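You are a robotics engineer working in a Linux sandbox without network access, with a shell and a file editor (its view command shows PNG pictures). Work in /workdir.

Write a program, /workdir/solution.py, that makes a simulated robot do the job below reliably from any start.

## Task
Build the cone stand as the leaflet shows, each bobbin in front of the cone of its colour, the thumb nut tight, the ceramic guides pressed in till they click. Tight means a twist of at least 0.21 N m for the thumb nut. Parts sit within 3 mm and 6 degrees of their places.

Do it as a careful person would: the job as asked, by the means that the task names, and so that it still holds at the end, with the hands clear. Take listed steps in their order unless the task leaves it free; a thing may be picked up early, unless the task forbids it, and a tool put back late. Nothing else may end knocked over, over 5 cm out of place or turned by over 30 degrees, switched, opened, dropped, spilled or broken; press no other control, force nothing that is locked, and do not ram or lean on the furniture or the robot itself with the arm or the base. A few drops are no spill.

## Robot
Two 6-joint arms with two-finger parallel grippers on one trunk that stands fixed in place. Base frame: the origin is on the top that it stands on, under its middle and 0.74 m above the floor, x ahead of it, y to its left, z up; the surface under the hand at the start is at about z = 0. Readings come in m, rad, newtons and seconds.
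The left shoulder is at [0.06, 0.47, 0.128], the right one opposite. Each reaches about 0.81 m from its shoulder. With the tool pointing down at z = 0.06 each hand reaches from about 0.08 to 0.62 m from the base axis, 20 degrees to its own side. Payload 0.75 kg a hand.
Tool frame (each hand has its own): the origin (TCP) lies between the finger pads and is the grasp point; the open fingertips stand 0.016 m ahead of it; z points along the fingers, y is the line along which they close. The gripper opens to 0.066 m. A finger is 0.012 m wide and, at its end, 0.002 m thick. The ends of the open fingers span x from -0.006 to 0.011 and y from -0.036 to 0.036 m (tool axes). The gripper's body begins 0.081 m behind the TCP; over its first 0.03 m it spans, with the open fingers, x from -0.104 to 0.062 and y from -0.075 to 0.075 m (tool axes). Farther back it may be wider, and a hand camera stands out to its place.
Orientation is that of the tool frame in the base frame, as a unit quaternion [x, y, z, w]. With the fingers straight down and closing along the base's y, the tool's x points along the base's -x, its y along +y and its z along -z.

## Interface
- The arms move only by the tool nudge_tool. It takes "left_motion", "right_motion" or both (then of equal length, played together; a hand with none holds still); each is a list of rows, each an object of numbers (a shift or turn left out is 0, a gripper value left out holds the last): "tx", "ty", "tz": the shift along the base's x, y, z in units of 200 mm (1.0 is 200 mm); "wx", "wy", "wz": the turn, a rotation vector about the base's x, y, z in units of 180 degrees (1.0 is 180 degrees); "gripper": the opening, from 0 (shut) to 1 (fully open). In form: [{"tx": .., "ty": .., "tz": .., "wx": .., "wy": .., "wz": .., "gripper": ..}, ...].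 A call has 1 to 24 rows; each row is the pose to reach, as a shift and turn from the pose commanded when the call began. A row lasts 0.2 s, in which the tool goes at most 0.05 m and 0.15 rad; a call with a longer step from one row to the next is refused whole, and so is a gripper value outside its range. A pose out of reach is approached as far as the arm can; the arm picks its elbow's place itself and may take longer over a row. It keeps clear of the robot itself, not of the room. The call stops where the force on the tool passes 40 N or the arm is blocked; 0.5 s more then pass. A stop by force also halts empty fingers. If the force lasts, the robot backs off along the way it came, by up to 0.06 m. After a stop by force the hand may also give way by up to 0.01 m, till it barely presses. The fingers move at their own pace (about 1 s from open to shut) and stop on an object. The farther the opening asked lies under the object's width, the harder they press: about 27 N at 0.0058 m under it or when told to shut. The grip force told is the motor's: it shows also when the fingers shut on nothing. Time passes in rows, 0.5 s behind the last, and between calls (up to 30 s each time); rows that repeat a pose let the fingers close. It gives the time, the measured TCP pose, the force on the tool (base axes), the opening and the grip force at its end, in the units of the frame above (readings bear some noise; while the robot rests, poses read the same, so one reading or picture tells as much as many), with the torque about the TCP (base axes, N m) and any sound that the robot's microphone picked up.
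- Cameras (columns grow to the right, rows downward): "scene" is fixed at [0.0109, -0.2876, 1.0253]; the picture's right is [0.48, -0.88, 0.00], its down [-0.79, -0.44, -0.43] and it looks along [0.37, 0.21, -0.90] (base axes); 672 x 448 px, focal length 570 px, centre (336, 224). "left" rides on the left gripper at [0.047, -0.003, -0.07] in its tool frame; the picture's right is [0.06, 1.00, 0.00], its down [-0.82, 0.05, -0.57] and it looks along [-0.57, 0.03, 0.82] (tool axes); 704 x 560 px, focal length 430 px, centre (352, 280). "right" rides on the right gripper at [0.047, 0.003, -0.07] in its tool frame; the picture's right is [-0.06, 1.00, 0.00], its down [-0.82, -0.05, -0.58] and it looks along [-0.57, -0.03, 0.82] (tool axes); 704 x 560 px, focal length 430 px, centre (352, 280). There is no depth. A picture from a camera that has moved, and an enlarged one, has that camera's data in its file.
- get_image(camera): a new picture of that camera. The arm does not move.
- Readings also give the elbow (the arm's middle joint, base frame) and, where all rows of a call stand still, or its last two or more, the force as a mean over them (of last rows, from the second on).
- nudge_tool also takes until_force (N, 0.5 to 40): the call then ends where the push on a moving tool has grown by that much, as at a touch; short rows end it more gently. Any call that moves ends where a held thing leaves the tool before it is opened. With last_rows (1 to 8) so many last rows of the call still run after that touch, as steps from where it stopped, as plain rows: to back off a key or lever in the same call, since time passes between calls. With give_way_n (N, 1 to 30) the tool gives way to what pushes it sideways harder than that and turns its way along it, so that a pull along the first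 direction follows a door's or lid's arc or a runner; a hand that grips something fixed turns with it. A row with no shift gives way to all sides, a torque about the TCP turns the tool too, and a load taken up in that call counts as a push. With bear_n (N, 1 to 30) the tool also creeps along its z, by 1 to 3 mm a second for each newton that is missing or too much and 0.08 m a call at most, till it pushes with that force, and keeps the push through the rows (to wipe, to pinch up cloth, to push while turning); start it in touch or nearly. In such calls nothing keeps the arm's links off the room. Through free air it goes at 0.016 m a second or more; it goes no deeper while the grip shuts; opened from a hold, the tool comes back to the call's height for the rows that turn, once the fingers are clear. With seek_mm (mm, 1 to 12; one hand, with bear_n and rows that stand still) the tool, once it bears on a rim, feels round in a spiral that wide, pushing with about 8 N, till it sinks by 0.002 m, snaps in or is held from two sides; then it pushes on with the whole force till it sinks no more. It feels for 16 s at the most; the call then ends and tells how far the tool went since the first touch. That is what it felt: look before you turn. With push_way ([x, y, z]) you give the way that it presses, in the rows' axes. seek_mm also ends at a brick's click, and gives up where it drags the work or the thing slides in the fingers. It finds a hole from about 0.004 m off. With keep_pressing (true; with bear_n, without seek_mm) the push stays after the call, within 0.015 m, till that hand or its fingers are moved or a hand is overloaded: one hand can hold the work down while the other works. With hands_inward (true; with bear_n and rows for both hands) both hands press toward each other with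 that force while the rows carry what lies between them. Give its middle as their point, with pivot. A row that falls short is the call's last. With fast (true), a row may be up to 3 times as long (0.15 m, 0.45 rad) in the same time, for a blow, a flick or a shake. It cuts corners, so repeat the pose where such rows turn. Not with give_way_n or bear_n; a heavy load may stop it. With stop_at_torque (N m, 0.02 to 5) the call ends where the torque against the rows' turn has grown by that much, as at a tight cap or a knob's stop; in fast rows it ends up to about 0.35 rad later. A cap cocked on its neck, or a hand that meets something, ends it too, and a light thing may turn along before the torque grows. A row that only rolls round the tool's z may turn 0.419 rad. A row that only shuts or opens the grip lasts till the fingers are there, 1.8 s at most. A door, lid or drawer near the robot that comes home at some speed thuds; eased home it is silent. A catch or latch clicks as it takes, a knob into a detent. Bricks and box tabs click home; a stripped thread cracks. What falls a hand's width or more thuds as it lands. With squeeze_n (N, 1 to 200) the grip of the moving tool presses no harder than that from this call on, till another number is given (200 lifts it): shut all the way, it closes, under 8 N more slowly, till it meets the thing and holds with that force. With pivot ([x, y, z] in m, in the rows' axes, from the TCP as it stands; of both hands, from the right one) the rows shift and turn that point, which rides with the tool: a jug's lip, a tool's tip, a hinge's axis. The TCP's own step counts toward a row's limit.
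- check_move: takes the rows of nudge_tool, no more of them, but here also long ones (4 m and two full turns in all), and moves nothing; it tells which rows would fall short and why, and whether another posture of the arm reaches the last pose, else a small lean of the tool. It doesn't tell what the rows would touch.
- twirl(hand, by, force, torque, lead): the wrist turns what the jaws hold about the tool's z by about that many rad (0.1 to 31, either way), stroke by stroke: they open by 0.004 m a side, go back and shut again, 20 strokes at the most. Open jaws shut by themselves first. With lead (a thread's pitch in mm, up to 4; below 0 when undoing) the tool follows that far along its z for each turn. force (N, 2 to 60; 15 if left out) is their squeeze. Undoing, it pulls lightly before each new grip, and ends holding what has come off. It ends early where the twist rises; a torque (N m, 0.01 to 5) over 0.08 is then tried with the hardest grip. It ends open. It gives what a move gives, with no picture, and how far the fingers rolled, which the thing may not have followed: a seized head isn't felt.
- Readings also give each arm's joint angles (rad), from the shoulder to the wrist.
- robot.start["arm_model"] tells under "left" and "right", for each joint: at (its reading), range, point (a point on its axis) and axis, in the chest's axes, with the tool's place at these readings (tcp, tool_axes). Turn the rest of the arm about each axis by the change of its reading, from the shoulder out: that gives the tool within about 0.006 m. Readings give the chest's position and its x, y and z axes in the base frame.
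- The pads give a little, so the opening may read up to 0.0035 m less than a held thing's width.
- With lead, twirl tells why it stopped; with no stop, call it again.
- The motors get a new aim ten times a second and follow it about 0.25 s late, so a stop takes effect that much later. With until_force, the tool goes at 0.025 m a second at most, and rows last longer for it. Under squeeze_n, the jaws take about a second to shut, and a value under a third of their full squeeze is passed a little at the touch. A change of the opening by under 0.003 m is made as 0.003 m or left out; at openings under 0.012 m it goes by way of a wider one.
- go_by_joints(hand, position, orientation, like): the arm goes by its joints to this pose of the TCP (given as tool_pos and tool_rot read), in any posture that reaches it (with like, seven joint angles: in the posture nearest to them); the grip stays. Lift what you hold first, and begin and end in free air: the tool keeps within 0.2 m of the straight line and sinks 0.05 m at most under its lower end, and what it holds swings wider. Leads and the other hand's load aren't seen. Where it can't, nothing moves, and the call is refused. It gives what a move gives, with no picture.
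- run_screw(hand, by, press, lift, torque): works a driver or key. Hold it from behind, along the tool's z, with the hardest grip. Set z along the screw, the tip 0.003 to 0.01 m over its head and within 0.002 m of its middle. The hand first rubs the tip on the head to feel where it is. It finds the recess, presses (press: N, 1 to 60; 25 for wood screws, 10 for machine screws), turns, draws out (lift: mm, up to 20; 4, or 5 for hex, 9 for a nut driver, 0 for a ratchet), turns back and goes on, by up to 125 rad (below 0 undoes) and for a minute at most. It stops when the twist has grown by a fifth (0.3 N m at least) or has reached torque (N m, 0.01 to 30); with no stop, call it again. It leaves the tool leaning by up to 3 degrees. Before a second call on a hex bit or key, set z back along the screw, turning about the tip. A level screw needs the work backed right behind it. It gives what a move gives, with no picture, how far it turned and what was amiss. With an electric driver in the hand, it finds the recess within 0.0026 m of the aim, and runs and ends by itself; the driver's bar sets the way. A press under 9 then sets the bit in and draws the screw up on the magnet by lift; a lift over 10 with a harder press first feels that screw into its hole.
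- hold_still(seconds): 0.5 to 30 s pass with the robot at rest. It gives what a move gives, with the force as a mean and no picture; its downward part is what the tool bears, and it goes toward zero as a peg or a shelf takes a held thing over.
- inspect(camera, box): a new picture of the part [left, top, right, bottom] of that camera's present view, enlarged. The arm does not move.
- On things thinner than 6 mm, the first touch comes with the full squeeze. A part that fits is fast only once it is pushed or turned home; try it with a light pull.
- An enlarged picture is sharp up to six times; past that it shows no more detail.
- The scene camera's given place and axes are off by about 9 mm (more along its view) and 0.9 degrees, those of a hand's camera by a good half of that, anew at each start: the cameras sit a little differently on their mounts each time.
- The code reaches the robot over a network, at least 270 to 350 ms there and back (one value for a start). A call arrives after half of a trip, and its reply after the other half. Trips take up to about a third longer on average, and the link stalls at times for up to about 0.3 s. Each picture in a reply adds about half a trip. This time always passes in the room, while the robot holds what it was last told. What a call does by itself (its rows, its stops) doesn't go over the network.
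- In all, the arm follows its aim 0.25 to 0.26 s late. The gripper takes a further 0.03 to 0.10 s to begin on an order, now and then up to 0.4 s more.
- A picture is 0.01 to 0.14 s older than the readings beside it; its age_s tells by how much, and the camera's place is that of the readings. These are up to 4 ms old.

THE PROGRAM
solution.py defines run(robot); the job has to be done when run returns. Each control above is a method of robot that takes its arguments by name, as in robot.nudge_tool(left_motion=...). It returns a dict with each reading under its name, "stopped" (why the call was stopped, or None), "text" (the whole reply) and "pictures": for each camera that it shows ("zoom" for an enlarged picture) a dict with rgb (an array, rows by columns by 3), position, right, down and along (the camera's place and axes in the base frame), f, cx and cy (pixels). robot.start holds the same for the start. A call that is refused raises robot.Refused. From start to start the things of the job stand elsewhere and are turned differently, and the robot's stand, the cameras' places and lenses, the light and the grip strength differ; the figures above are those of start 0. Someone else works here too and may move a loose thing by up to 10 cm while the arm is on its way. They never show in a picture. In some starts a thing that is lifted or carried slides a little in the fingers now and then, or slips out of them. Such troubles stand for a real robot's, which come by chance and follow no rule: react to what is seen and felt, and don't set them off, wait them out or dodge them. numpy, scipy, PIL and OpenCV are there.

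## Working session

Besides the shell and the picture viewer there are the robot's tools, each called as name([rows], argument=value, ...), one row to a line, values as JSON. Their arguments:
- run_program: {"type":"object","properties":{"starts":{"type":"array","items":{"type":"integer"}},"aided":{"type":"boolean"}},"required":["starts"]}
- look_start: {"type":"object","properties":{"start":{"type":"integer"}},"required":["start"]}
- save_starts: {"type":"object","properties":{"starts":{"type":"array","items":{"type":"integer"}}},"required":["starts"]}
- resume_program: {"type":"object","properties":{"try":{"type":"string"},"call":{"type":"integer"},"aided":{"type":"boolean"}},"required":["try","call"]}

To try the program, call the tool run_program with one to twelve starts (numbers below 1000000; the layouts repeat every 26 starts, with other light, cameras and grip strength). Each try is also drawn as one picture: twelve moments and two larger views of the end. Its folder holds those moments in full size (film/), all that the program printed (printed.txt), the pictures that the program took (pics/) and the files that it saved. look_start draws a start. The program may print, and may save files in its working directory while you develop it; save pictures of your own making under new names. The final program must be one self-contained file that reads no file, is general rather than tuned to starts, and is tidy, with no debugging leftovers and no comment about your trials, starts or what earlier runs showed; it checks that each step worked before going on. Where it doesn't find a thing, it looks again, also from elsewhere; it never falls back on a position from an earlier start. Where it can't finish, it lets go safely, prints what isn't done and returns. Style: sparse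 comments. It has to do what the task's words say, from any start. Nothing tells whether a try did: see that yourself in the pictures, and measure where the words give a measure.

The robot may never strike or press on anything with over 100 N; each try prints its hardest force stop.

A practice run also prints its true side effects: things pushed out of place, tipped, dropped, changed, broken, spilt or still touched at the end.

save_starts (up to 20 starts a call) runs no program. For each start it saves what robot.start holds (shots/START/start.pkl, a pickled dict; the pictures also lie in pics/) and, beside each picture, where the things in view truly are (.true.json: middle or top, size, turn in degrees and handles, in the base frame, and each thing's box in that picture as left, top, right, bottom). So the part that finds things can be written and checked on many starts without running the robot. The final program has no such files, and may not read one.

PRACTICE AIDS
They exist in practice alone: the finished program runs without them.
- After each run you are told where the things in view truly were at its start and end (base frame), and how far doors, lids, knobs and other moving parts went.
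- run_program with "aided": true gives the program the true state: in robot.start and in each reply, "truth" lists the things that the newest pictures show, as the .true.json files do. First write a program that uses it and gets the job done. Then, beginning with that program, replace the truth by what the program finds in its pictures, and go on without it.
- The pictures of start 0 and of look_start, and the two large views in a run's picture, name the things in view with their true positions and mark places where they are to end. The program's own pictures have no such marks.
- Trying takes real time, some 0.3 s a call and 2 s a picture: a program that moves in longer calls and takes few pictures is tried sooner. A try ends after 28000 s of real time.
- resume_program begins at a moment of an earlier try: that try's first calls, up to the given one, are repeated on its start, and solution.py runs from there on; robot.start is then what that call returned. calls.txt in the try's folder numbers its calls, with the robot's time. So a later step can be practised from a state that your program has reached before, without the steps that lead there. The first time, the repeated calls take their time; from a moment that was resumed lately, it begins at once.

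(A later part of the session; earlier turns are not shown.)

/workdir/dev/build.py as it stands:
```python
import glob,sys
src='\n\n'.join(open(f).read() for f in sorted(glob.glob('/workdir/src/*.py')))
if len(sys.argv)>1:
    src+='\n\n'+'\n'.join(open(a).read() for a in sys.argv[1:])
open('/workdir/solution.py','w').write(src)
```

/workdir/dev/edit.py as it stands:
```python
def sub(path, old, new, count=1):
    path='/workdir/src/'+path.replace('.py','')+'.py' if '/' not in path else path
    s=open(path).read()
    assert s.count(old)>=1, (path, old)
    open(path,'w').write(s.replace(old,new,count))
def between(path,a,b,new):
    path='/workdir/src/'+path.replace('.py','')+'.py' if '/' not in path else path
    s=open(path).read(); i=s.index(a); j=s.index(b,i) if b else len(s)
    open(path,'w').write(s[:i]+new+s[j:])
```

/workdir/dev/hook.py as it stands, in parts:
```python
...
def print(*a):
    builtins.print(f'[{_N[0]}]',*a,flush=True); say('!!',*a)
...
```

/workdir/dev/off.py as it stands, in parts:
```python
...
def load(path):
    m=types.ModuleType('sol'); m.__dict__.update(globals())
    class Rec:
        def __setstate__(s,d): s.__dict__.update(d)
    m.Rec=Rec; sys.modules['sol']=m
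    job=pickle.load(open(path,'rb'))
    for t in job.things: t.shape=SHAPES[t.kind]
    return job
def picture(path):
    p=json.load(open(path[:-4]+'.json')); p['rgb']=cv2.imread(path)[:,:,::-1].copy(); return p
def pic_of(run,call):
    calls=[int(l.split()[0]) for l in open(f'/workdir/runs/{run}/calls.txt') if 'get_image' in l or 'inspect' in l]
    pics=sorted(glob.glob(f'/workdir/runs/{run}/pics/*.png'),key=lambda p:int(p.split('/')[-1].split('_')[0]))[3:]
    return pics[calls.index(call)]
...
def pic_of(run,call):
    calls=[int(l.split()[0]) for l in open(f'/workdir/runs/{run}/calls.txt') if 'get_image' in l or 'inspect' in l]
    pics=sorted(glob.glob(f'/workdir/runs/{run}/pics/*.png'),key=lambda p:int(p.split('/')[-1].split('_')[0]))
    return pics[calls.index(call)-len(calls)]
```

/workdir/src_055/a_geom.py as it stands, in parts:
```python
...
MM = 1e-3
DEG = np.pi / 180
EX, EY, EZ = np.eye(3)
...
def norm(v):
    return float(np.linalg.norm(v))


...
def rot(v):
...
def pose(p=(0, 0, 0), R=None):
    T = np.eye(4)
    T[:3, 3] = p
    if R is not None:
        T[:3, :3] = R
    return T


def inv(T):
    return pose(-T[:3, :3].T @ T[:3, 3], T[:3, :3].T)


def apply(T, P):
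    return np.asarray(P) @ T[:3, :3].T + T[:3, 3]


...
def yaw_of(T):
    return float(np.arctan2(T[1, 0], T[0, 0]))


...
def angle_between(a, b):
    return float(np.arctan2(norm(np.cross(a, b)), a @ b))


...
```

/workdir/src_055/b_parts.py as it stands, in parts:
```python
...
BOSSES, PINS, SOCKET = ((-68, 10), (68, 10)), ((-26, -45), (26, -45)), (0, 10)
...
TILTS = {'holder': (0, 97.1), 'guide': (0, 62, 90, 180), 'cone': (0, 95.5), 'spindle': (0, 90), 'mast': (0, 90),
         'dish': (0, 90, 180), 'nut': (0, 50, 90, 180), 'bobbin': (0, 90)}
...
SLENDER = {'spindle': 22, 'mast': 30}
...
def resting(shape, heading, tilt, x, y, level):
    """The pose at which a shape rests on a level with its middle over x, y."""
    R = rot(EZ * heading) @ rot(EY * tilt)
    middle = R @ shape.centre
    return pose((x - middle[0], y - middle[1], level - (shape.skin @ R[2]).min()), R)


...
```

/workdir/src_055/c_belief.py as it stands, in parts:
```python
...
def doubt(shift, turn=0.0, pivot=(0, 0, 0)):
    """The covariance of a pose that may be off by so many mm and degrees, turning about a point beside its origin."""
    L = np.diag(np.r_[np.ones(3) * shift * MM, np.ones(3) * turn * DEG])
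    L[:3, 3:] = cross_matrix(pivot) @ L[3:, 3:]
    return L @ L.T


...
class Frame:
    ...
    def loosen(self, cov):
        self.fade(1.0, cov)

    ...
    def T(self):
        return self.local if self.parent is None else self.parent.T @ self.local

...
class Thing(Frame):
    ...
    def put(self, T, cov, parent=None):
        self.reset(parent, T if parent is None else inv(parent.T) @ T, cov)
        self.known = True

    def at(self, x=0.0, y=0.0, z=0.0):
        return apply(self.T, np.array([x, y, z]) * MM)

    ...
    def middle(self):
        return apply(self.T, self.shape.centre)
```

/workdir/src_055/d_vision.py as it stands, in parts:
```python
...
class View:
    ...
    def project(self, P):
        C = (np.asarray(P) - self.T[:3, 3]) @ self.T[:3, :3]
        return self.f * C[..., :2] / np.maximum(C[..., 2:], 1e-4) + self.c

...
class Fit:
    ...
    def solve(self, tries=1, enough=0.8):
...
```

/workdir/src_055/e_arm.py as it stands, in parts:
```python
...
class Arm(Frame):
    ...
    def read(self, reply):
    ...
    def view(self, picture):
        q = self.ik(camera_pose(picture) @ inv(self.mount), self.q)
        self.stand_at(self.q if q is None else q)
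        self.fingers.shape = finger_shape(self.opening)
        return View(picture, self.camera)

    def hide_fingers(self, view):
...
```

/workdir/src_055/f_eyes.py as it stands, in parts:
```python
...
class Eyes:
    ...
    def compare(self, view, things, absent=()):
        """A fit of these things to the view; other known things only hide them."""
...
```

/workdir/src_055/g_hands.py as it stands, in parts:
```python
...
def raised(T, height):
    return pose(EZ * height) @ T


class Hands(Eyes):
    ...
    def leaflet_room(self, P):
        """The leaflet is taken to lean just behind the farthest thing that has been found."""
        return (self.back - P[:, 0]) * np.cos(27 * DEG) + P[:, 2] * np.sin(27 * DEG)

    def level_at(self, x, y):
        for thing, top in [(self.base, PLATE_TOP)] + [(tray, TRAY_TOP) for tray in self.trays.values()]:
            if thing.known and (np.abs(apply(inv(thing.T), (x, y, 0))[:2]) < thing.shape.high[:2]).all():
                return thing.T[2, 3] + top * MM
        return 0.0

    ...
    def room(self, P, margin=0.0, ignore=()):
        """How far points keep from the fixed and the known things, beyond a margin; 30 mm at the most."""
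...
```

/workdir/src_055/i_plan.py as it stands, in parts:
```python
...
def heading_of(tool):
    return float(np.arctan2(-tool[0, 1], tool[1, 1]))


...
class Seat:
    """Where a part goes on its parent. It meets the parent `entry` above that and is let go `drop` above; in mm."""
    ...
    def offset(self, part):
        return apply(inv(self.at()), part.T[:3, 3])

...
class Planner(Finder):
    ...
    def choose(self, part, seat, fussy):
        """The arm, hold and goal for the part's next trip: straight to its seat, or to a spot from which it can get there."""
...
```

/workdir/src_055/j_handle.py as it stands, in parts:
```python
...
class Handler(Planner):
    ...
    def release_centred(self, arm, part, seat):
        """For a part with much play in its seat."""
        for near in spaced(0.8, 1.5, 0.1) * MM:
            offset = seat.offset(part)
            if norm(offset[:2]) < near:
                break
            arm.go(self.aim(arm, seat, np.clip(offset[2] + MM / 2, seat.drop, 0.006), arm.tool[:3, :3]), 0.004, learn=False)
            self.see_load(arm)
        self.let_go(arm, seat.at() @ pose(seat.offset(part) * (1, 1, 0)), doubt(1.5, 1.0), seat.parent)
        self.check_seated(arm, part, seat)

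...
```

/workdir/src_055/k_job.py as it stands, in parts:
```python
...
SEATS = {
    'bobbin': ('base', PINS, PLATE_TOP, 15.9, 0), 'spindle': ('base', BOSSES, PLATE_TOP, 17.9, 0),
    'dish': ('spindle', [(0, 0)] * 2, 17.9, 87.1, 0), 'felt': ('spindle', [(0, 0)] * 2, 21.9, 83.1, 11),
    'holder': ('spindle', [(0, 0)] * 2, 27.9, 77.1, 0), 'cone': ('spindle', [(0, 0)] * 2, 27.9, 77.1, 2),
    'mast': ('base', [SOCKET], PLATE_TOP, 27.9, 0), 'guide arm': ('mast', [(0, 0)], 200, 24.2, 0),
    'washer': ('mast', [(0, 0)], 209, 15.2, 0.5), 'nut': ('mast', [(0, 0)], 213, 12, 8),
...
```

View /workdir/v/a.png

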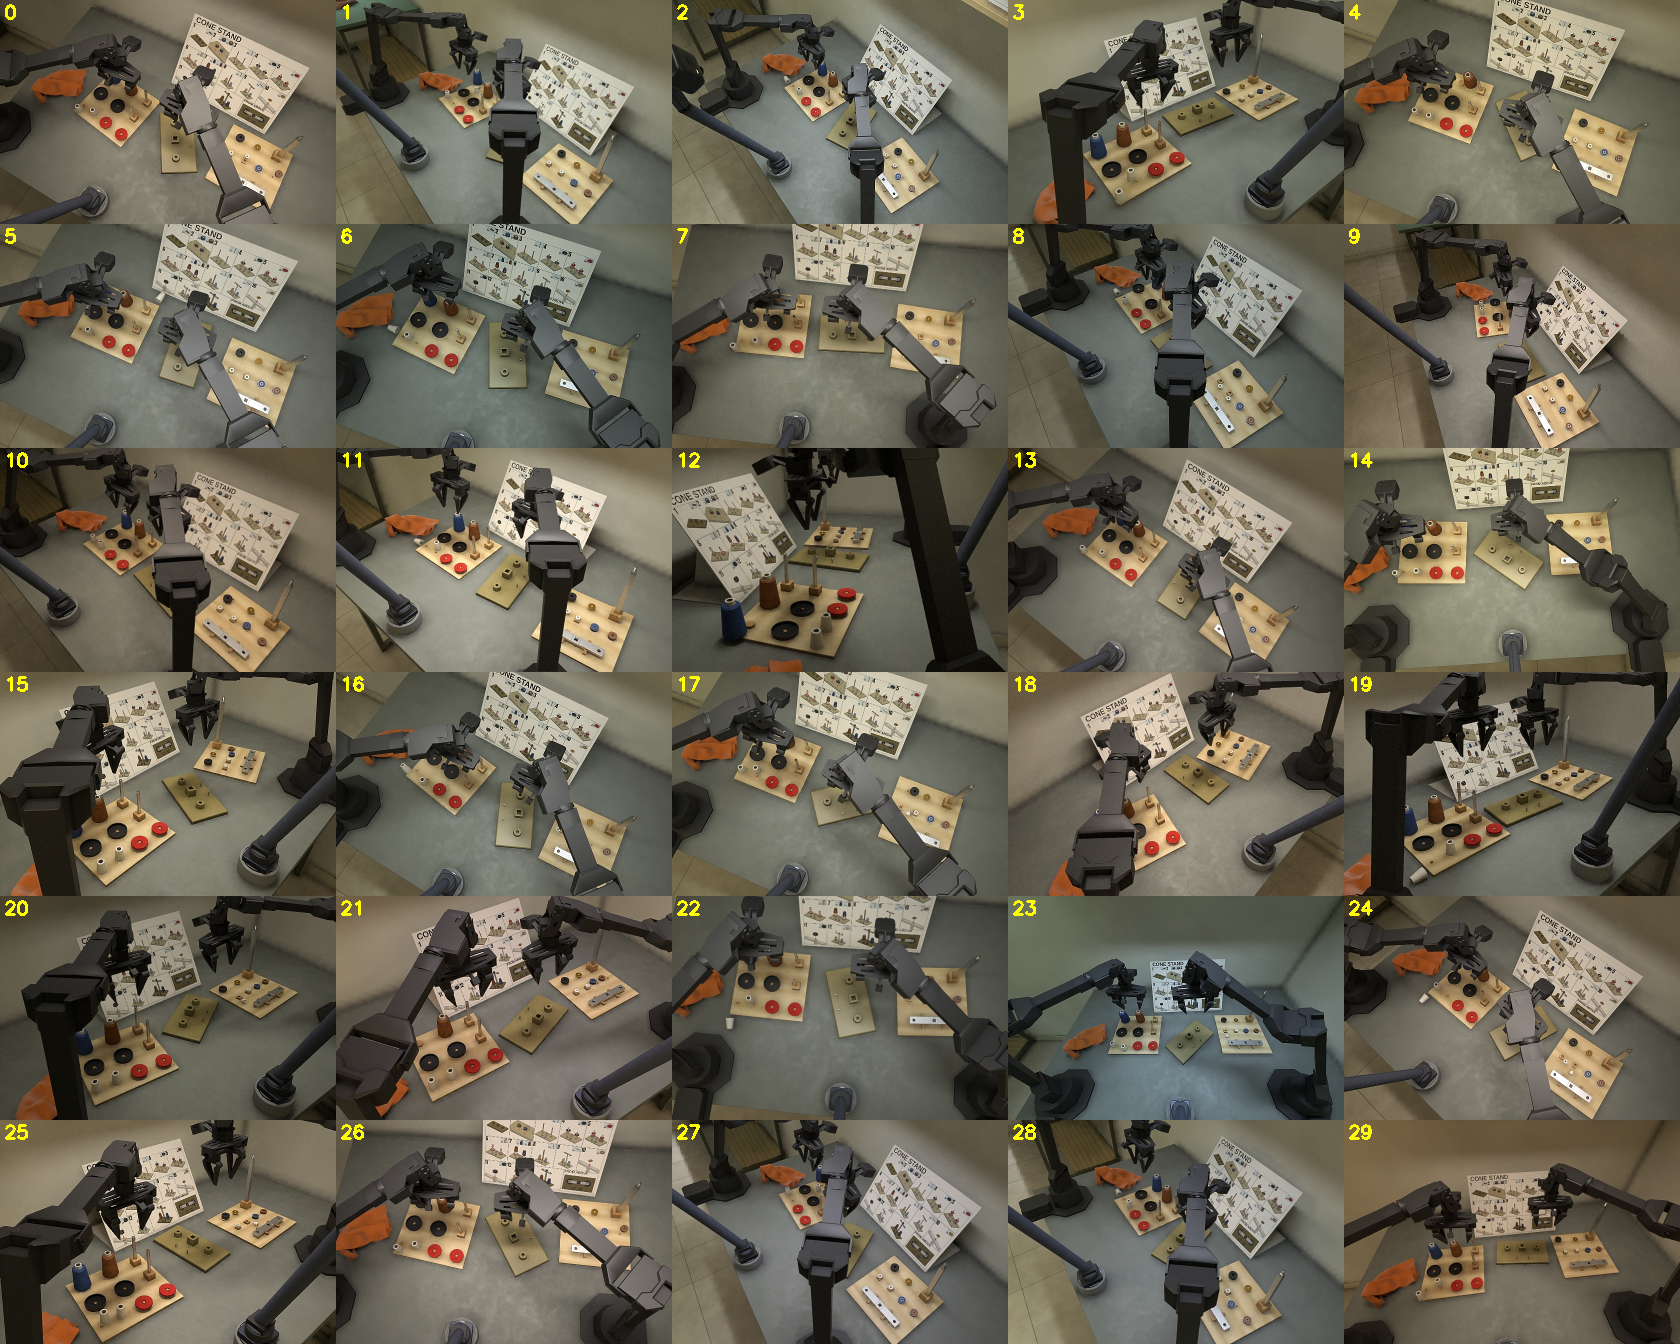

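```bash
cd /workdir && cat src/d_vision.py; sed -n 1,400p src/a_geom.py | grep -n "^def \|^class \|    def "
```

```text
# ---------------------------------------------------------------- pictures

class Body:
    """A shape at a pose, as a picture is compared with it. `spread` maps a fit's unknowns to its shift and turn."""

    def __init__(self, shape, T, spread=None, traced=True):
        self.shape, self.T, self.spread, self.traced = shape, T.copy(), spread, traced
        self.support = self.seen = self.weakest = 0.0


class View:
    BINS = 8

    def __init__(self, picture, camera):
        self.rgb = np.ascontiguousarray(picture['rgb'])
        self.h, self.w = self.rgb.shape[:2]
        self.f, self.c = picture['f'], np.array([picture['cx'], picture['cy']]) - 0.5
        self.camera, self.T = camera, camera.T
        self.blocked = np.zeros((self.h, self.w), bool)
        self.smooth = cv2.GaussianBlur(np.log(self.rgb.astype(np.float32) + 40), (0, 0), 0.8)
        self.gx = cv2.Sobel(self.smooth, cv2.CV_32F, 1, 0, scale=1 / 8)
        self.gy = cv2.Sobel(self.smooth, cv2.CV_32F, 0, 1, scale=1 / 8)
        self.floor = max(0.004, 1.6 * float(np.median(np.sqrt((self.gx[::3, ::3] ** 2 + self.gy[::3, ::3] ** 2).sum(2)))))
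        self.maps = None

    def project(self, P):
        C = (np.asarray(P) - self.T[:3, 3]) @ self.T[:3, :3]
        return self.f * C[..., :2] / np.maximum(C[..., 2:], 1e-4) + self.c

    def rays(self, uv):
        d = (np.asarray(uv, float) - self.c) / self.f
        return np.concatenate([d, np.ones_like(d[..., :1])], -1) @ self.T[:3, :3].T

    def on_level(self, uv, z):
        d = self.rays(uv)
        return self.T[:3, 3] + d * (z - self.T[2, 3]) / np.minimum(d[..., 2:], -1e-3)

    def clear(self, uv, margin=3):
        x, y = np.rint(uv[..., 0]).astype(int), np.rint(uv[..., 1]).astype(int)
        inside = (x >= margin) & (x < self.w - margin) & (y >= margin) & (y < self.h - margin)
        return inside & ~self.blocked[np.clip(y, 0, self.h - 1), np.clip(x, 0, self.w - 1)]

    def distances(self):
        """Per edge direction, the distance in pixels to the nearest edge that runs that way."""
        if self.maps is None:
            xx, xy, yy = (self.gx ** 2).sum(2), (self.gx * self.gy).sum(2), (self.gy ** 2).sum(2)
            phi = 0.5 * np.arctan2(2 * xy, xx - yy)
            size = np.sqrt(0.5 * (xx + yy + np.hypot(2 * xy, xx - yy))) * (300 / self.floor)
            size = np.minimum(size, 30000)
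            edge = cv2.Canny((size * np.cos(phi)).astype(np.int16), (size * np.sin(phi)).astype(np.int16),
                             500, 1000, L2gradient=True) > 0
            ys, xs = np.nonzero(edge & ~self.blocked)
            self.maps = np.empty((self.BINS, self.h, self.w), np.float32)
            for k in range(self.BINS):
                near = np.abs(wrap(phi[ys, xs] - k * np.pi / self.BINS, np.pi)) < 0.9 * np.pi / self.BINS
                empty = np.ones((self.h, self.w), np.uint8)
                empty[ys[near], xs[near]] = 0
                self.maps[k] = np.minimum(cv2.distanceTransform(empty, cv2.DIST_L2, 3), 99)
        return self.maps

    def nearness(self, uv, normal, width):
        """How near each model point lies to an edge of its direction, 0 to 1."""
        k = np.rint(np.arctan2(normal[..., 1], normal[..., 0]) / np.pi * self.BINS).astype(int) % self.BINS
        x, y = np.rint(uv[..., 0]).astype(int), np.rint(uv[..., 1]).astype(int)
        d = self.distances()[k, np.clip(y, 0, self.h - 1), np.clip(x, 0, self.w - 1)]
        return np.where(self.clear(uv, 1), 1 / (1 + (d / width) ** 2), 0.3)

    def edges_across(self, uv, normal, reach):
        """Along each normal: offsets of the edges found there and their strengths, 0 to 1."""
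        d = np.arange(-reach - 1, reach + 1.01, 0.5, dtype=np.float32)
        at = (uv[:, None] + d[None, :, None] * normal[:, None]).astype(np.float32)
        gx, gy = (cv2.remap(g, at, None, cv2.INTER_CUBIC, borderMode=cv2.BORDER_REPLICATE) for g in (self.gx, self.gy))
        nx, ny = normal[:, None, None, 0], normal[:, None, None, 1]
        g = np.sqrt(((gx * nx + gy * ny) ** 2).sum(2))
        side = np.sqrt(((gy * nx - gx * ny) ** 2).sum(2))
        a, b, c = g[:, :-2], g[:, 1:-1], g[:, 2:]
        peak = (b >= a) & (b > c) & (side[:, 1:-1] < 0.6 * b + 0.5 * self.floor)
        offset = d[1:-1] + 0.25 * (a - c) / np.minimum(a - 2 * b + c, -1e-9) * peak
        b = np.maximum(b - 0.6 * self.floor, 0)
        return offset, peak * b / (b + 3 * self.floor)


def camera_pose(picture):
    R = np.column_stack([picture['right'], picture['down'], picture['along']])
    u, _, vt = np.linalg.svd(R)
    return pose(picture['position'], u @ vt)


def first_hit(bodies, eye, D):
    best = np.full(len(D), np.inf)
    length2 = (D * D).sum(1)
    for b in bodies:
        c = apply(b.T, b.shape.centre) - eye
        close = np.flatnonzero(c @ c - (D @ c) ** 2 / length2 < b.shape.radius ** 2)
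        if len(close):
            best[close] = np.minimum(best[close], b.shape.hit(apply(inv(b.T), eye), D[close] @ b.T[:3, :3]))
    return best


def trace(view, bodies, step=6, whole=False):
    """The edge points of the bodies that face the camera: place, tangent, weight and owner."""
    eye = view.T[:3, 3]
    found = [np.zeros((0, 8))]
    for i, b in enumerate(bodies):
        if b.traced:
            e = b.shape.edges(apply(inv(b.T), eye), step / view.f)
            P = apply(b.T, e[:, :3])
            keep = (view.clear(view.project(P)) | whole) & ((P - eye) @ view.T[:3, 2] > 0.02)
            found.append(np.c_[P, e[:, 3:6] @ b.T[:3, :3].T, e[:, 6], np.full(len(e), i)][keep])
    e = np.vstack(found)
    D = e[:, :3] - eye
    depth = np.linalg.norm(D, axis=1)
    across = np.cross(D, e[:, 3:6]) / depth[:, None]
    shown = np.linalg.norm(across, axis=1) > 0.25
    across = unit(across) * (depth * 0.7 / view.f)[:, None]
    limit = 1 - (1.5 * MM + 2 * depth / view.f) / depth
    both = first_hit(bodies, eye, np.vstack([D + across, D - across])).reshape(2, -1)
    e = e[shown & (both.max(0) > limit)]
    return e[:, :3], e[:, 3:6], e[:, 6], e[:, 7].astype(int)


class Fit:
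    """Moves the camera and the bodies, within their spreads, till the model's edges lie on the picture's."""

    def __init__(self, view, bodies, spread):
        self.view, self.bodies, self.spread = view, bodies, spread
        self.start = view.T.copy(), [b.T.copy() for b in bodies]
        self.z = np.zeros(spread.shape[1])
        self.score, self.cov = 0.0, np.eye(len(self.z))

    def put(self, z):
        self.z = z
        self.view.T = shifted(self.start[0], self.spread @ z)
        for b, T in zip(self.bodies, self.start[1]):
            if b.spread is not None:
                b.T = shifted(T, b.spread @ z)

    def sample(self, step):
        self.P, self.tangent, self.weight, self.owner = trace(self.view, self.bodies, step)
        self.local = np.zeros_like(self.P)
        for i in np.unique(self.owner):
            self.local[self.owner == i] = apply(inv(self.bodies[i].T), self.P[self.owner == i])

    def linearise(self):
        """Picture places, normals and the motion of each point with each unknown."""
        view, P = self.view, self.P
        for i in np.unique(self.owner):
            P[self.owner == i] = apply(self.bodies[i].T, self.local[self.owner == i])
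        R, eye = view.T[:3, :3], view.T[:3, 3]
        C = (P - eye) @ R
        lens = (R.T[None, :2] - C[:, :2, None] / C[:, 2, None, None] * R[:, 2]) * (view.f / C[:, 2])[:, None, None]
        t = unit(np.einsum('nij,nj->ni', lens, self.tangent))

        def motion(rows, origin):
            return np.concatenate([lens[rows], np.cross((P[rows] - origin)[:, None], lens[rows])], 2)

        J = -motion(slice(None), eye) @ self.spread
        for i in np.unique(self.owner):
            b, rows = self.bodies[i], self.owner == i
            if b.spread is not None:
                J[rows] += motion(rows, b.T[:3, 3]) @ b.spread
        return view.project(P), np.c_[-t[:, 1], t[:, 0]], J

    def search(self, seed, count=400, rounds=7):
        """A coarse search by chance over the whole spread. Returns a few different good guesses."""
        self.sample(9)
        if len(self.P) < 8:
            return [self.z]
        uv, normal, J = self.linearise()
        rng = np.random.default_rng(seed)
        pick = rng.permutation(len(uv))[:220]
        uv, normal, J, w = uv[pick], normal[pick], J[pick], self.weight[pick] / self.weight[pick].sum()
        gain, axes = np.linalg.eigh(np.einsum('nik,nil->kl', J, J) / len(uv))
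        gain = np.sqrt(np.maximum(gain, 1e-9))
        Z = rng.normal(size=(3 * count, len(self.z))) * 1.2 * (gain > 1.5) @ axes.T
        Z[0] = 0
        first = np.clip(0.4 * gain.max(), 2.0, 14)
        for width in np.geomspace(first, 1.5, rounds):
            moved = uv + (Z @ J.reshape(-1, len(self.z)).T).reshape(len(Z), -1, 2)
            score = self.view.nearness(moved, normal, width) @ w - 0.002 * ((Z + self.z) ** 2).sum(1)
            best = Z[np.argsort(-score)[:count // 10]]
            jitter = np.minimum(0.8 * width / gain, 0.7) * rng.normal(size=(count, len(self.z))) @ axes.T
            Z = np.vstack([best, best[(rng.random(count) ** 2 * len(best)).astype(int)] + jitter])
        guesses = []
        for z in best:
            if len(guesses) < 3 and all(norm((z - other) @ axes * gain) > 3 for other in guesses):
                guesses.append(z)
        return [self.z + z for z in guesses]

    def refine(self, widths=(3, 2, 1.4, 1, 0.8, 0.7)):
        for n, width in enumerate(widths):
            if n % 3 == 0:
                self.sample(6)
            if len(self.P) < 6:
                self.score = 0.0
                for b in self.bodies:
                    b.support = b.seen = b.weakest = 0.0
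                return self
            uv, normal, J = self.linearise()
            A = np.einsum('ni,nik->nk', normal, J)
            offset, strength = self.view.edges_across(uv, normal, np.ceil(2.5 * width + 1))
            dz, rows = np.zeros_like(self.z), np.arange(len(uv))
            for _ in range(3):
                like = strength ** 2 / (1 + ((offset - (A @ dz)[:, None]) / (1.3 * width)) ** 2) ** 2
                k = like.argmax(1)
                w = self.weight * like[rows, k] / 1.0 ** 2
                H = (A.T * w) @ A + np.eye(len(dz))
                dz = np.linalg.solve(H, A.T @ (w * offset[rows, k]) - self.z)
            self.put(self.z + dz)
        self.miss = offset[rows, k] - A @ dz
        self.uv, self.normal = uv + J @ dz, normal
        self.match = (strength > 0.2).astype(float) * np.exp(-0.5 * ((offset - (A @ dz)[:, None]) / 1.0) ** 2)
        self.match = self.match.max(1)
        self.cov = np.linalg.inv(H)
        for i, b in enumerate(self.bodies):
            rows = self.owner == i
            b.seen = float(self.weight[rows].sum())
            b.support = float(self.match[rows] @ self.weight[rows] / (b.seen + 2))
            ways = (normal[rows] @ unit(np.array([[1, 0], [1, 1], [0, 1], [-1, 1]])).T) ** 4 * self.weight[rows, None]
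            b.weakest = float((self.match[rows] @ ways / (ways.sum(0) + 1)).min())
        self.score = float(self.match @ self.weight / (self.weight.sum() + 2))
        return self

    def solve(self, tries=1, enough=0.8):
        results = []
        for seed in range(tries):
            if seed % 2:
                self.put(np.random.default_rng(seed).normal(size=len(self.z)))
            for z in self.search(seed):
                self.put(z)
                self.refine((3, 2, 1.2))
                results.append((self.score - 0.002 * self.z @ self.z, self.z))
            self.put(max(results, key=lambda r: r[0])[1])
            if self.refine((1.5, 1, 0.7)).score > enough:
                break
        return self


def tone(rgb):
    v = np.log(np.maximum(rgb, 0) + 10)
    return np.stack([v.mean(-1), v[..., 0] - v[..., 1], v[..., 2] - v[..., 1]], -1)


def likeness(tones, kind, name):
    """How well each tone meets a colour of this kind of thing, 0 to 1."""
    def like(wanted):
        tolerance = np.array([0.45, 0.11, 0.13]) + 0.15 * np.abs(wanted) * (0, 1, 1)
        return np.exp(-0.5 * (((tones - wanted) / tolerance) ** 2).sum(-1))

    own = like(COLOURS[kind][name])
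    return np.maximum(own, like(THREAD[name])) if kind == 'bobbin' else own


def surface_tones(view, bodies, body, count=10):
    """The tones of a grid of pixels that show this body."""
    corners = view.project(apply(body.T, body.shape.skin))
    low, high = np.clip(corners.min(0), 0, (view.w, view.h)), np.clip(corners.max(0), 0, (view.w, view.h))
    uv = np.stack(np.meshgrid(*np.linspace(low, high, count + 2)[1:-1].T), -1).reshape(-1, 2)
    uv = uv[view.clear(uv)]
    D, eye = view.rays(uv), view.T[:3, 3]
    own = first_hit([body], eye, D)
    uv = np.rint(uv[np.isfinite(own) & (own <= first_hit(bodies, eye, D))]).astype(int)
    return tone(np.exp(view.smooth[uv[:, 1], uv[:, 0]]) - 40)


def scan(view, shape, poses, tile, width, painted):
    """Slides the shape about each pose by up to half a tile. Returns the poses at which edges and colour fit, best first."""
    def paint(uv):
        x, y = np.rint(np.clip(uv, 0, (view.w - 1, view.h - 1))).astype(int).T
        return painted[y, x].T

    inside = shape.skin[np.random.default_rng(0).permutation(len(shape.skin))[:24]] * 0.75 + 0.25 * shape.centre
    results = []
    for T in poses:
        depth = norm(apply(T, shape.centre) - view.T[:3, 3])
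        line = spaced(-tile / 2, tile / 2, 1.2 * width * depth / view.f)
        shifts = np.stack(np.meshgrid(line, line, 0.0), -1).reshape(-1, 1, 3)
        uv = view.project(apply(T, inside) + shifts)
        clear = view.clear(uv, 1)
        colour = np.where(clear, paint(uv), 0.3).mean(1) * (clear.mean(1) > 0.25)
        shifts, colour = shifts[colour > 0.33], colour[colour > 0.33]
        if not len(colour):
            continue
        P, tangent, weight, _ = trace(view, [Body(shape, T)], max(6, 0.12 * shape.radius * view.f / depth), whole=True)
        if len(P) < 8:
            continue
        normal = unit(view.project(P + MM * tangent) - view.project(P))[:, ::-1] * (-1, 1)
        uv = view.project(P + shifts)
        contrast = np.abs(paint(uv + 1.3 * width * normal) - paint(uv - 1.3 * width * normal))
        edges = view.nearness(uv, normal, width) + np.where(view.clear(uv, 1), contrast, 0.1)
        score = edges @ weight / weight.sum() + 0.4 * colour
        results.append((score.max(), pose(shifts[score.argmax(), 0]) @ T))
    return sorted(results, key=lambda r: -r[0])
17:def unit(v):
21:def norm(v):
25:def wrap(a, period=2 * np.pi):
29:def rot(v):
38:def rotvec(R):
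42:def pose(p=(0, 0, 0), R=None):
50:def inv(T):
54:def apply(T, P):
58:def shifted(T, d):
63:def gap(A, B):
68:def flat_pose(x, y, z, yaw=0.0):
72:def yaw_of(T):
76:def turn_onto(a, b):
84:def angle_between(a, b):
88:def cross_matrix(v):
92:def hand_axes(heading, tilt=0.0):
97:def spaced(low, high, step):
103:class Lathe:
106:    def __init__(self, profile, at=(0, 0, 0)):
114:    def edges(self, eye, step):
138:    def hit(self, eye, D):
159:    def distance(self, P):
168:    def skin(self, step):
177:class Box:
180:    def __init__(self, low, high, rounding=0.0, weights=(1, 0.5, 0.5)):
186:    def edges(self, eye, step):
216:    def hit(self, eye, D):
223:    def distance(self, P):
227:    def skin(self, step):
232:class Wire:
235:    def __init__(self, *points):
239:    def edges(self, eye, step):
248:class Shape:
251:    def __init__(self, *solids, marks=()):
258:    def edges(self, eye, depth_step):
261:    def hit(self, eye, D):
271:    def distance(self, P):
275:class Squashed(Shape):
278:    def __init__(self, shape, way, share):
283:    def edges(self, eye, depth_step):
287:    def hit(self, eye, D):
```

```bash
cd /workdir && awk '/checkpoint cone1/,/checkpoint mast0/' runs/055_start290/log.txt | cut -c1-170 | tail -40; echo; awk '/checkpoint cone0/,/checkpoint cone1/' runs/055_start296/log.txt | cut -c1-170 | tail -32
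```

```text
== checkpoint cone1 call 329 cpu 103 04:44:02
  [331] track 0.92 z2.3 0.3s left91 cone91
    off [212.8 247.1 -39.8] tilt 1.5
plan cone left Seat tilt 30 take 15 at [437. 218.  50.] 0.6s
  [333] track 0.92 z1.4 0.2s left81 cone92
      334 go miss [-0.8  0.1  0.1] [0.  0.2 0.1] F [-1.  2.  0.] 53.9
  [335] track 0.92 z0.4 0.1s left87 cone92
      336 go miss [-0.1 -0.   0.5] [0.1 0.1 0.2] F [ 1. -1.  1.] 53.9
  337 grip 38.1
  [340] track 0.85 z1.3 0.3s base81 righ79 bobb85 bobb80 mast66 cone91
      341 go miss [ 0.7 -0.8 -1.1] [-0.2  0.1  0. ] F [  6. -12.   2.] 38.1
  [342] track 0.83 z1.1 0.3s base79 righ81 bobb87 bobb80 mast58 cone91
    off [ 0.3 -0.5 86.5] tilt 0.8
    off [ 0.1  0.1 71.4] tilt 0.9
    off [ 0.1  0.1 71.4] tilt 0.9
    off [ 0.1  0.1 71.4] tilt 0.9
  [347] track 0.85 z0.5 0.4s base82 righ84 bobb87 bobb85 mast70 cone90
    off [-0.6 -0.9 72. ] tilt 0.8
    off [-0.6 -0.9 72. ] tilt 0.8
      348 go miss [-0.9 -0.2  0.9] [ 0.2 -0.   0. ] F [-1. -3.  1.] 38.1
  [349] track 0.80 z0.8 0.3s base81 righ87 bobb70 bobb73 mast78 guid57 dish88 felt56 cone88
    off [-1.1 -0.5  3.4] tilt 0.2
    off [-1.1 -0.5  3.4] tilt 0.2
      350 go miss [ 0.3  0.  -0.5] [ 0.1 -0.1  0. ] F [ 2. -3. -2.] 38.1
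  [351] track 0.81 z0.7 0.4s base83 righ87 bobb73 bobb74 mast68 guid64 dish90 felt73 cone89
    off [-0.3 -0.7  4.1] tilt 0.1
    off [-0.3 -0.7  4.1] tilt 0.1
  352 grip 45.8
  [354] track 0.83 z1.4 0.5s base80 righ93 bobb83 bobb77 mast71 wash56 nut78 guid73 guid72 spin73 cone95
    off [-0.1 -1.1  0.6] tilt 0.8
== checkpoint mast0 call 354 cpu 110 04:45:04

    off [-1.2 -0.2 70.2] tilt 0.9
    off [-1.2 -0.2 70.2] tilt 0.9
  [363] track 0.79 z0.8 0.5s base86 righ75 bobb71 guid68 spin74 dish78 felt84 hold79 cone87
    off [-2.5 -0.6 70.4] tilt 1.0
    off [-2.5 -0.6 70.4] tilt 1.0
      364 go miss [-0.5  0.4 -0.2] [ 0.1 -0.1 -0.2] F [ 0. -2.  2.] 38.6
  [365] track 0.75 z1.5 1.0s base83 righ76 bobb72 guid42 spin53 dish83 dish85 felt79 hold78 cone83 MISS spindle 0.14
    off [-2.7 -1.   2.1] tilt 0.4
    off [-2.7 -1.   2.1] tilt 0.4
      366 go miss [-1.2  1.  -0.6] [0.3 0.  0. ] F [-2.  7. -3.] 38.6
  [367] track 0.76 z0.9 1.0s base82 righ75 bobb71 spin53 dish84 dish82 felt90 felt82 hold74 cone84 MISS guide arm 0.30 MISS spindle 0.15
    off [-2.1 -1.7  2.2] tilt 0.2
      368 go miss [-0.5  0.4 -0.1] [ 0.1 -0.1 -0. ] F [ 0.  3. -3.] 38.6
  [369] track 0.75 z1.2 0.9s base78 righ83 bobb71 guid44 spin52 dish82 dish84 felt90 felt80 hold76 cone86 MISS spindle 0.17
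    off [-1.7 -1.4  2.8] tilt 0.2
      370 go miss [-1.4  0.7 -0.3] [ 0.2  0.1 -0. ] F [-0.  3. -2.] 38.6
  [371] track 0.76 z0.9 0.6s base82 righ77 bobb72 spin50 dish82 dish81 felt86 felt80 hold79 cone84 MISS guide arm 0.29 MISS spindle 0.15
    off [-2.1 -1.7  3.2] tilt 0.3
      372 go miss [-0.7  0.  -0.3] [0.1 0.1 0. ] F [-1.  3. -2.] 38.6
  [373] track 0.76 z1.2 0.8s base81 righ77 bobb71 spin52 dish82 dish81 felt84 felt82 hold79 cone84 MISS guide arm 0.30 MISS spindle 0.06
    off [-1.5 -1.4  3.5] tilt 0.4
      374 go miss [-0.8 -0.4  0.1] [0.2 0.1 0. ] F [-0. -1. -2.] 38.6
  [375] track 0.77 z0.6 0.6s base81 righ82 bobb72 guid44 spin54 dish83 dish88 felt84 felt84 hold79 cone83 MISS spindle 0.13
    off [-1.2 -1.4  4.1] tilt 0.4
      376 go miss [-0.6 -0.8  2.2] [-0.2 -0.1  0. ] F [ 2. -8.  0.] 38.6
  [377] track 0.77 z1.2 0.7s base82 righ75 bobb71 spin53 dish83 dish86 felt86 felt84 hold82 cone83 MISS guide arm 0.37
    off [-0.1 -1.4  6.7] tilt 0.3
    off [-0.1 -1.4  6.7] tilt 0.3
  378 grip 45.5
  [380] track 0.78 z1.1 0.4s base81 righ81 bobb74 bobb77 guid75 spin63 spin62 dish92 dish84 felt82 felt82 hold86 cone87
    off [-0.4 -1.4  0.5] tilt 0.4
== checkpoint cone1 call 380 cpu 140 04:47:35
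```

```bash
cd /workdir && python3 dev/build.py >/dev/null; cat dev/vis.py | head -30; cat > dev/cone2.py <<'E'
exec(open('/workdir/dev/off.py').read())
PROF=[(14, 0, 0), (23, 0, 0), (25.2, 1.6, 0.5), (18.4, 69.8, 0.4), (16, 73, 0.3), (10.05, 73, 1), (9.05, 82, 1), (6.3, 82, 1)]
rows=[]
for d in sorted(sum((glob.glob(f'/workdir/runs/{r}_*') for r in sys.argv[1:]),[])):
    e=glob.glob(f'{d}/ck/*_end.pkl')
    if not e: continue
    E=load(e[0])
    for s,n in ((0,'cone1'),(1,'mast0')):
        ck=glob.glob(f'{d}/ck/*_{n}.pkl')[0]; call=int(ck.split('/')[-1][:4])
        J=load(ck); A=J.left; c=J.placed['cone',s]
        try: p=picture(pic_of(d.split('/')[-1],call))
        except Exception as ex: print(d,ex); continue
        v=A.hide_fingers(A.view(p)); nom=np.r_[BOSSES[s],42]
        H=rot(EZ*heading_of(A.tool)).T@J.base.T[:3,:3]
        fin=H@((inv(E.base.T)@E.placed['cone',s].T)[:3,3]*1e3-nom)
        c.loosen(doubt(2,(1,1,0)))
        fit=J.compare(v,[c]).solve(1); b=fit.bodies[0]
        est=H@((inv(J.base.T)@b.T)[:3,3]*1e3-nom)
        loc=apply(inv(b.T),fit.P)*1e3; r=np.hypot(loc[:,0],loc[:,1])
        out=v.project(apply(b.T,loc*(1.02,1.02,1)*MM))-v.project(fit.P); sg=np.sign((out*fit.normal).sum(1))
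        dist=np.linalg.norm(fit.P-v.T[:3,3],axis=1)
        m=fit.miss*sg*dist/v.f*1e3; ok=fit.match>.3
        groups=[(loc[:,2]<2.5),(loc[:,2]>2.5)&(loc[:,2]<35),(loc[:,2]>35)&(loc[:,2]<69),(abs(loc[:,2]-69.8)<.3),(abs(loc[:,2]-73)<.1)&(r>14),(abs(loc[:,2]-73)<.1)&(r<14),(loc[:,2]>73.2)&(loc[:,2]<81.8),(loc[:,2]>81.8)&(r>8),(loc[:,2]>81.8)&(r<8)]
        g=[np.median(m[k&ok]) if (k&ok).sum()>2 else np.nan for k in groups]
        rows.append(np.r_[est-fin,g]); print(d[-3:],s,c.colour[:2],np.round(est,1),np.round(est-fin,1),np.round(g,2),round(angle_between(v.T[:3,3]-c.middle,EZ)/DEG),round(norm(v.T[:3,3]-c.middle)*1e3))
print(np.round(np.nanmean(rows,0),2)); print(np.round(np.nanstd(rows,0),2))
E
export OMP_NUM_THREADS=1; python3 dev/cone2.py 055
```

```text
import sys,pickle,time,glob,json
for f in sorted(glob.glob('/workdir/src/*.py')): exec(compile(open(f).read(),f,'exec'))
np.set_printoptions(linewidth=200,suppress=True,precision=2)
def overlay(view,bodies,scale=1,fit=None,crop=None,gamma=0.8,text=None):
    im=(255*(view.rgb[:,:,::-1]/255.)**gamma).astype(np.uint8)
    im[view.blocked]=im[view.blocked]//2+np.array([30,0,0],np.uint8)
    if fit is not None and hasattr(fit,'uv'): uv,m=fit.uv,fit.match
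    else:
        P,t,w,o=trace(view,bodies,4); uv=view.project(P); m=np.ones(len(uv))
    if crop is not None:
        x0,y0,x1,y1=[int(c) for c in crop]; x0=max(x0,0); y0=max(y0,0); im=im[y0:y1,x0:x1]; uv=uv-[x0,y0]
    im=cv2.resize(im,None,fx=scale,fy=scale,interpolation=cv2.INTER_CUBIC if scale>1 else cv2.INTER_AREA)
    for p,mm in zip(uv,m):
        q=(p+.5)*scale-.5
        cv2.circle(im,(int(q[0]*16),int(q[1]*16)),12,(0,255,0) if mm>.5 else (255,0,255),-1,cv2.LINE_AA,4)
    im=np.ascontiguousarray(im[::-1,::-1] if view.h!=448 else im)
    if text is not None: cv2.putText(im,str(text),(4,16),0,.5,(0,255,255),1)
    return im
def montage(ims,nc=2,name='/workdir/v/a.png'):
    H=max(i.shape[0] for i in ims); W=max(i.shape[1] for i in ims)
    ims=[cv2.copyMakeBorder(i,0,H-i.shape[0],0,W-i.shape[1],0) for i in ims]
    while len(ims)%nc: ims.append(ims[0]*0)
    cv2.imwrite(name,np.vstack([np.hstack(ims[i:i+nc]) for i in range(0,len(ims),nc)]))
class Fake:
    def __init__(s,start): s.start=start
286 0 br [-0.8 -0.9  0.4] [-0.1  0.   0.2] [  nan -0.01  0.    0.03 -0.   -0.07 -0.01  0.01 -0.05] 32 155
286 1 bl [0.9 1.  0.4] [-0.  -0.   0.2] [  nan -0.03 -0.    0.02 -0.   -0.01  0.05 -0.01 -0.03] 36 148
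287 0 br [0.2 0.5 0.7] [-0.2  0.5 -0.1] [  nan   nan  0.03  0.03 -0.01 -0.04 -0.04 -0.04  0.03] 34 139
287 1 bl [-0.8  1.4  0.8] [-0.2  0.   0.4] [ 0.02  0.   -0.    0.01 -0.02 -0.02 -0.02 -0.03  0.  ] 26 147
289 0 br [ 0.7 -0.2  0.9] [-0.1  0.2  0.6] [-0.16  0.03  0.   -0.    0.01 -0.03 -0.02 -0.01 -0.  ] 28 150
289 1 bl [ 0.5 -0.4  0.8] [-0.3  0.1  0.3] [  nan -0.    0.02  0.02 -0.02 -0.03  0.   -0.   -0.01] 36 139
290 0 br [0.6 0.  0.7] [-0.6  0.   0.3] [  nan  0.05  0.04  0.   -0.05 -0.08 -0.07 -0.03  0.07] 37 139
290 1 bl [ 1.6 -0.2  0.7] [-0.6  0.1  0.4] [  nan  0.01  0.02  0.01 -0.05 -0.04 -0.06 -0.05  0.08] 36 137
295 0 br [ 0.2 -0.1  1. ] [0.1 0.4 0.5] [  nan  0.01  0.    0.01 -0.   -0.03 -0.02 -0.02  0.  ] 27 146
295 1 bl [0.3 1.  0.7] [-0.1  0.   0.5] [  nan  0.01 -0.    0.04 -0.03 -0.01  0.   -0.02 -0.  ] 29 147
296 0 br [-0.4 -1.6  0.9] [0.3 0.  0.8] [-0.08  0.16 -0.04 -0.01  0.01 -0.04  0.03  0.06 -0.07] 20 157
296 1 bl [ 0.1 -1.   0.2] [0.2 0.3 0.2] [  nan  0.01 -0.    0.03 -0.01  0.01  0.04  0.02 -0.08] 35 144
299 0 br [-0.2  0.   0.6] [0.  0.2 0.1] [  nan   nan  0.03  0.03 -0.03 -0.04 -0.04 -0.04  0.04] 33 140
299 1 bl [ 1.  -0.9  0.6] [ 0.1 -0.2  0.4] [  nan  0.07 -0.    0.   -0.04 -0.04 -0.01 -0.03  0.03] 28 143
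300 0 br [0.2 0.4 0.6] [-0.3 -0.1  0.3] [  nan  0.03  0.03 -0.03 -0.04 -0.07 -0.12 -0.07  0.09] 37 142
300 1 bl [0.5 0.2 0.9] [-0.7  0.1  0.7] [  nan  0.03  0.01  0.03 -0.03 -0.07 -0.08 -0.11  0.1 ] 33 150
303 0 br [0.5 0.4 0.4] [0.2 0.  0.3] [-0.04  0.06  0.    0.01 -0.01 -0.02 -0.11 -0.02  0.01] 21 156
303 1 bl [ 0.2 -0.7  0.8] [-0.3 -0.   0.2] [  nan   nan  0.02  0.01 -0.04 -0.05  0.02 -0.   -0.  ] 40 141
304 0 br [1.  0.3 1.1] [-0.5  0.3  0.4] [  nan   nan  0.03 -0.   -0.07 -0.05 -0.06 -0.06  0.09] 35 141
304 1 bl [0.8 0.  1.2] [-0.4 -0.2  0.6] [  nan  0.04  0.01  0.01 -0.04 -0.06 -0.07 -0.09  0.12] 31 145
309 0 br [1.4 0.1 0.7] [-0.1 -0.1  0.6] [  nan  0.   -0.01  0.02 -0.01 -0.02 -0.   -0.01 -0.04] 31 150
309 1 bl [0.7 0.9 0.5] [-0.4  0.3  0.4] [  nan  0.02  0.    0.03 -0.04 -0.04  0.04  0.   -0.02] 36 144
[-0.18  0.09  0.38 -0.07  0.03  0.01  0.01 -0.02 -0.04 -0.03 -0.03  0.02]
[0.28 0.18 0.2  0.07 0.04 0.02 0.02 0.02 0.02 0.05 0.04 0.06]
```

```bash
cd /workdir && python3 - <<'E'
exec(open('/workdir/dev/edit.py').read())
sub('b_parts',"""(25.2, 1.6, 0.5), (18.4, 69.8, 0.4), (16, 73, 0.3), (10.05, 73, 1), (9.05, 82, 1),
                   (6.3, 82, 1)),""","""(25.3, 1.6, 0.5), (18.47, 70, 0.4), (16.03, 73.2, 0.3), (10.05, 73.2, 1),
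                   (9.05, 82.2, 1), (6.33, 82.2, 1)),""")
sub('j_handle',"pose(seat.offset(part) * (1, 1, 0)), doubt(1.5, 1.0), seat.parent)","pose(seat.offset(part) * (1, 1, 0)), doubt((1.5, 1.5, 0.4), 1.0), seat.parent)")
E
cat > dev/cover.py <<'E'
exec(open('/workdir/dev/off.py').read())
import random
run=sys.argv[1]; N=int(sys.argv[2]); kinds=sys.argv[3].split(',')
rng=np.random.default_rng(int(sys.argv[4]) if len(sys.argv)>4 else 0)
for kind in kinds:
    side=len(SEATS[kind][1])-1
    ck=glob.glob(f'/workdir/runs/{run}/ck/*_{kind.replace(" ","")}{side}.pkl')[0]
    J=load(ck); part=[t for t in J.things if t.kind==kind and not t.fitted][0]
    parent, places, z, entry, drop = SEATS[kind]
    seat = Seat(J.placed[parent, side if parent == 'spindle' else 0], *places[side], z, entry, drop)
    a,b=part.middle[:2].copy(),seat.at()[:2,3].copy(); back=J.back; fails=[]; n=0; t0=time.time(); stop=0
    while n<N:
        part.known=False; J.back=back
        p=a+(b-a)*rng.random()+rng.normal(size=2)*rng.choice([0.03,0.07,0.12])
        if not (0.0<p[0]<0.62 and abs(p[1])<0.62) or (p[0]>0.52 and -0.3<p[1]<0.1): continue
        tilts=[t for t in TILTS.get(kind,(0,)) if not (kind in SLENDER and t==0) and not (kind=='dish' and t==90)]
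        tilt=rng.choice(tilts)
        T=resting(part.shape,rng.random()*6.28,tilt*DEG,*p,J.level_at(*p))
        if J.room(apply(raised(T,.001),part.shape.skin),ignore=['leaflet'])<0: continue
        part.put(T,doubt(1,1)); n+=1
        J.back += max(0.005 - J.leaflet_room(apply(T, part.shape.skin)).min(), 0)
        if len(sys.argv)>5: J.back=0.7
        try: r=J.choose(part,seat,True); stop+=r[2] is not seat
        except NoWay: fails.append((*np.round(p*1e3).astype(int).tolist(),float(tilt),round(J.room(apply(raised(T,.004),part.shape.skin)+EZ*0,ignore=[part,'leaflet'])*1e3)))
    print(kind,f'{len(fails)}/{N} stop {stop} {time.time()-t0:.0f}s base',np.round(J.base.middle[:2]*1e3),fails,flush=True)
E
export OMP_NUM_THREADS=1; (timeout 550 python3 dev/cover.py 055_start290 30 "bobbin,spindle,dish,felt,holder,cone" > v/c1.txt 2>&1 &) ; timeout 550 python3 dev/cover.py 055_start290 30 "mast,guide arm,washer,nut,guide" > v/c2.txt 2>&1; cat v/c1.txt v/c2.txt
```

```text
bobbin 0/30 stop 10 57s base [227. -99.] []
spindle 3/30 stop 17 54s base [ 226. -100.] [(509, -35, 90.0, 4), (309, 47, 90.0, 4), (384, 41, 90.0, 3)]
dish 0/30 stop 14 75s base [ 227. -101.] []
felt 0/30 stop 0 125s base [ 227. -101.] []
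holder 0/30 stop 6 57s base [ 227. -102.] []
cone 0/30 stop 4 28s base [ 227. -101.] []
mast 6/30 stop 2 9s base [ 227. -101.] [(282, -99, 90.0, 0), (196, -267, 90.0, 4), (50, -253, 90.0, 0), (346, -133, 90.0, 0), (393, -312, 90.0, 0), (184, -60, 90.0, 0)]
guide arm 1/30 stop 0 3s base [ 226. -101.] [(140, -358, 0.0, 4)]
washer 4/30 stop 0 143s base [ 226. -101.] [(545, -447, 0.0, 4), (243, -158, 0.0, 4), (192, -164, 0.0, 1), (309, -97, 0.0, 4)]
nut 1/30 stop 19 147s base [ 226. -101.] [(249, -54, 50.0, 2)]
guide 2/30 stop 16 244s base [ 227. -100.] [(289, -97, 180.0, -2), (275, -113, 62.0, 3)]
```

```bash
cd /workdir && ls runs | cut -d_ -f1 | sort | uniq -c | awk '$1>3{printf "%s:%s ",$2,$1}'; echo; grep -H -i "slipped\|thud" runs/0[2-5]*/printed.txt | sed 's/runs\///; s/printed.txt://' | cut -c1-170
```

```text
009:12 024:6 025:12 027:12 032:12 035:12 036:12 052:12 055:12 
024_start28/[247] >> nudge_tool None thud, thud
024_start42/[186] the spindle slipped in the fingers; trying again
025_start111/[441] >> nudge_tool None thud
027_start139/[223] the dish slipped in the fingers; trying again
032_start157/[314] the cone slipped in the fingers; trying again
032_start157/[438] the cone slipped in the fingers; trying again
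032_start163/[111] the spindle slipped in the fingers; trying again
036_start249/[156] the spindle slipped in the fingers; trying again
052_start262/[398] the guide arm slipped in the fingers; trying again
052_start284/[440] the washer slipped in the fingers; trying again
055_start287/[455] the guide arm slipped in the fingers; trying again
055_start300/[311] the cone slipped in the fingers; trying again
055_start303/[309] the felt slipped in the fingers; trying again
055_start307/[455] >> nudge_tool stopped in row 15 (right hand): the held thing left the tool; the commanded thud
055_start307/[455] the washer slipped in the fingers; trying again
```

```bash
cd /workdir && cat > dev/cover2.py <<'E'
exec(open('/workdir/dev/off.py').read())
N=int(sys.argv[1]); kinds=sys.argv[2].split(',')
rng=np.random.default_rng(1)
runs=sorted(glob.glob('/workdir/runs/05[25]_*'))
for kind in kinds:
    side=len(SEATS[kind][1])-1; fails=[]; n=0; t0=time.time(); stop=0; tot=0
    while n<N:
        run=rng.choice(runs); side=rng.integers(len(SEATS[kind][1]))
        ck=glob.glob(f'{run}/ck/*_{kind.replace(" ","")}{side}.pkl')
        if not ck: continue
        J=load(ck[0]); part=[t for t in J.things if t.kind==kind and not t.fitted][0]
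        parent, places, z, entry, drop = SEATS[kind]
        seat = Seat(J.placed[parent, side if parent == 'spindle' else 0], *places[side], z, entry, drop)
        part.known=False
        for _ in range(10):
            p=part.middle[:2]+rot(EZ*rng.random()*6.28)[0,:2]*rng.uniform(.04,.1)
            T=resting(part.shape,yaw_of(part.T),0,*p,J.level_at(*p))
            if (p[0]>0.51 and -0.3<p[1]<0.1) or J.room(apply(raised(T,.011),part.shape.skin),ignore=['leaflet'])<.01: continue
            if len({J.level_at(*q[:2]) for q in apply(T,part.shape.skin)[::7]})>1: continue
            break
        else: continue
        part.put(T,doubt(1,1)); n+=1
        J.back += max(0.005 - J.leaflet_room(apply(T, part.shape.skin)).min(), 0)
        try: r=J.choose(part,seat,True); stop+=r[2] is not seat
        except NoWay:
            J.back=0.7
            try: J.choose(part,seat,True); w='wall'
            except NoWay: w='else'
            fails.append((run[-3:],*np.round(p*1e3).astype(int).tolist(),w))
    print(kind,f'{len(fails)}/{N} stop {stop} {time.time()-t0:.0f}s',*[' '.join(map(str,f))+';' for f in fails],flush=True)
E
export OMP_NUM_THREADS=1; (timeout 570 python3 dev/cover2.py 30 "bobbin,dish,felt,holder,cone" > v/c1.txt 2>&1 &) ; timeout 570 python3 dev/cover2.py 30 "guide arm,washer,nut,guide" > v/c2.txt 2>&1; cat v/c1.txt v/c2.txt
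```

```text
bobbin 0/30 stop 0 24s
dish 0/30 stop 0 29s
felt 0/30 stop 0 86s
holder 0/30 stop 0 18s
cone 0/30 stop 0 16s
guide arm 9/30 stop 1 35s 284 234 -457 else; 290 222 -483 else; 272 204 -461 else; 272 217 -497 else; 271 193 -454 else; 309 202 -400 else; 286 214 -455 else; 304 185 -392 else; 290 218 -435 else;
washer 0/30 stop 2 123s
nut 0/30 stop 7 14s
guide 0/30 stop 0 7s
```

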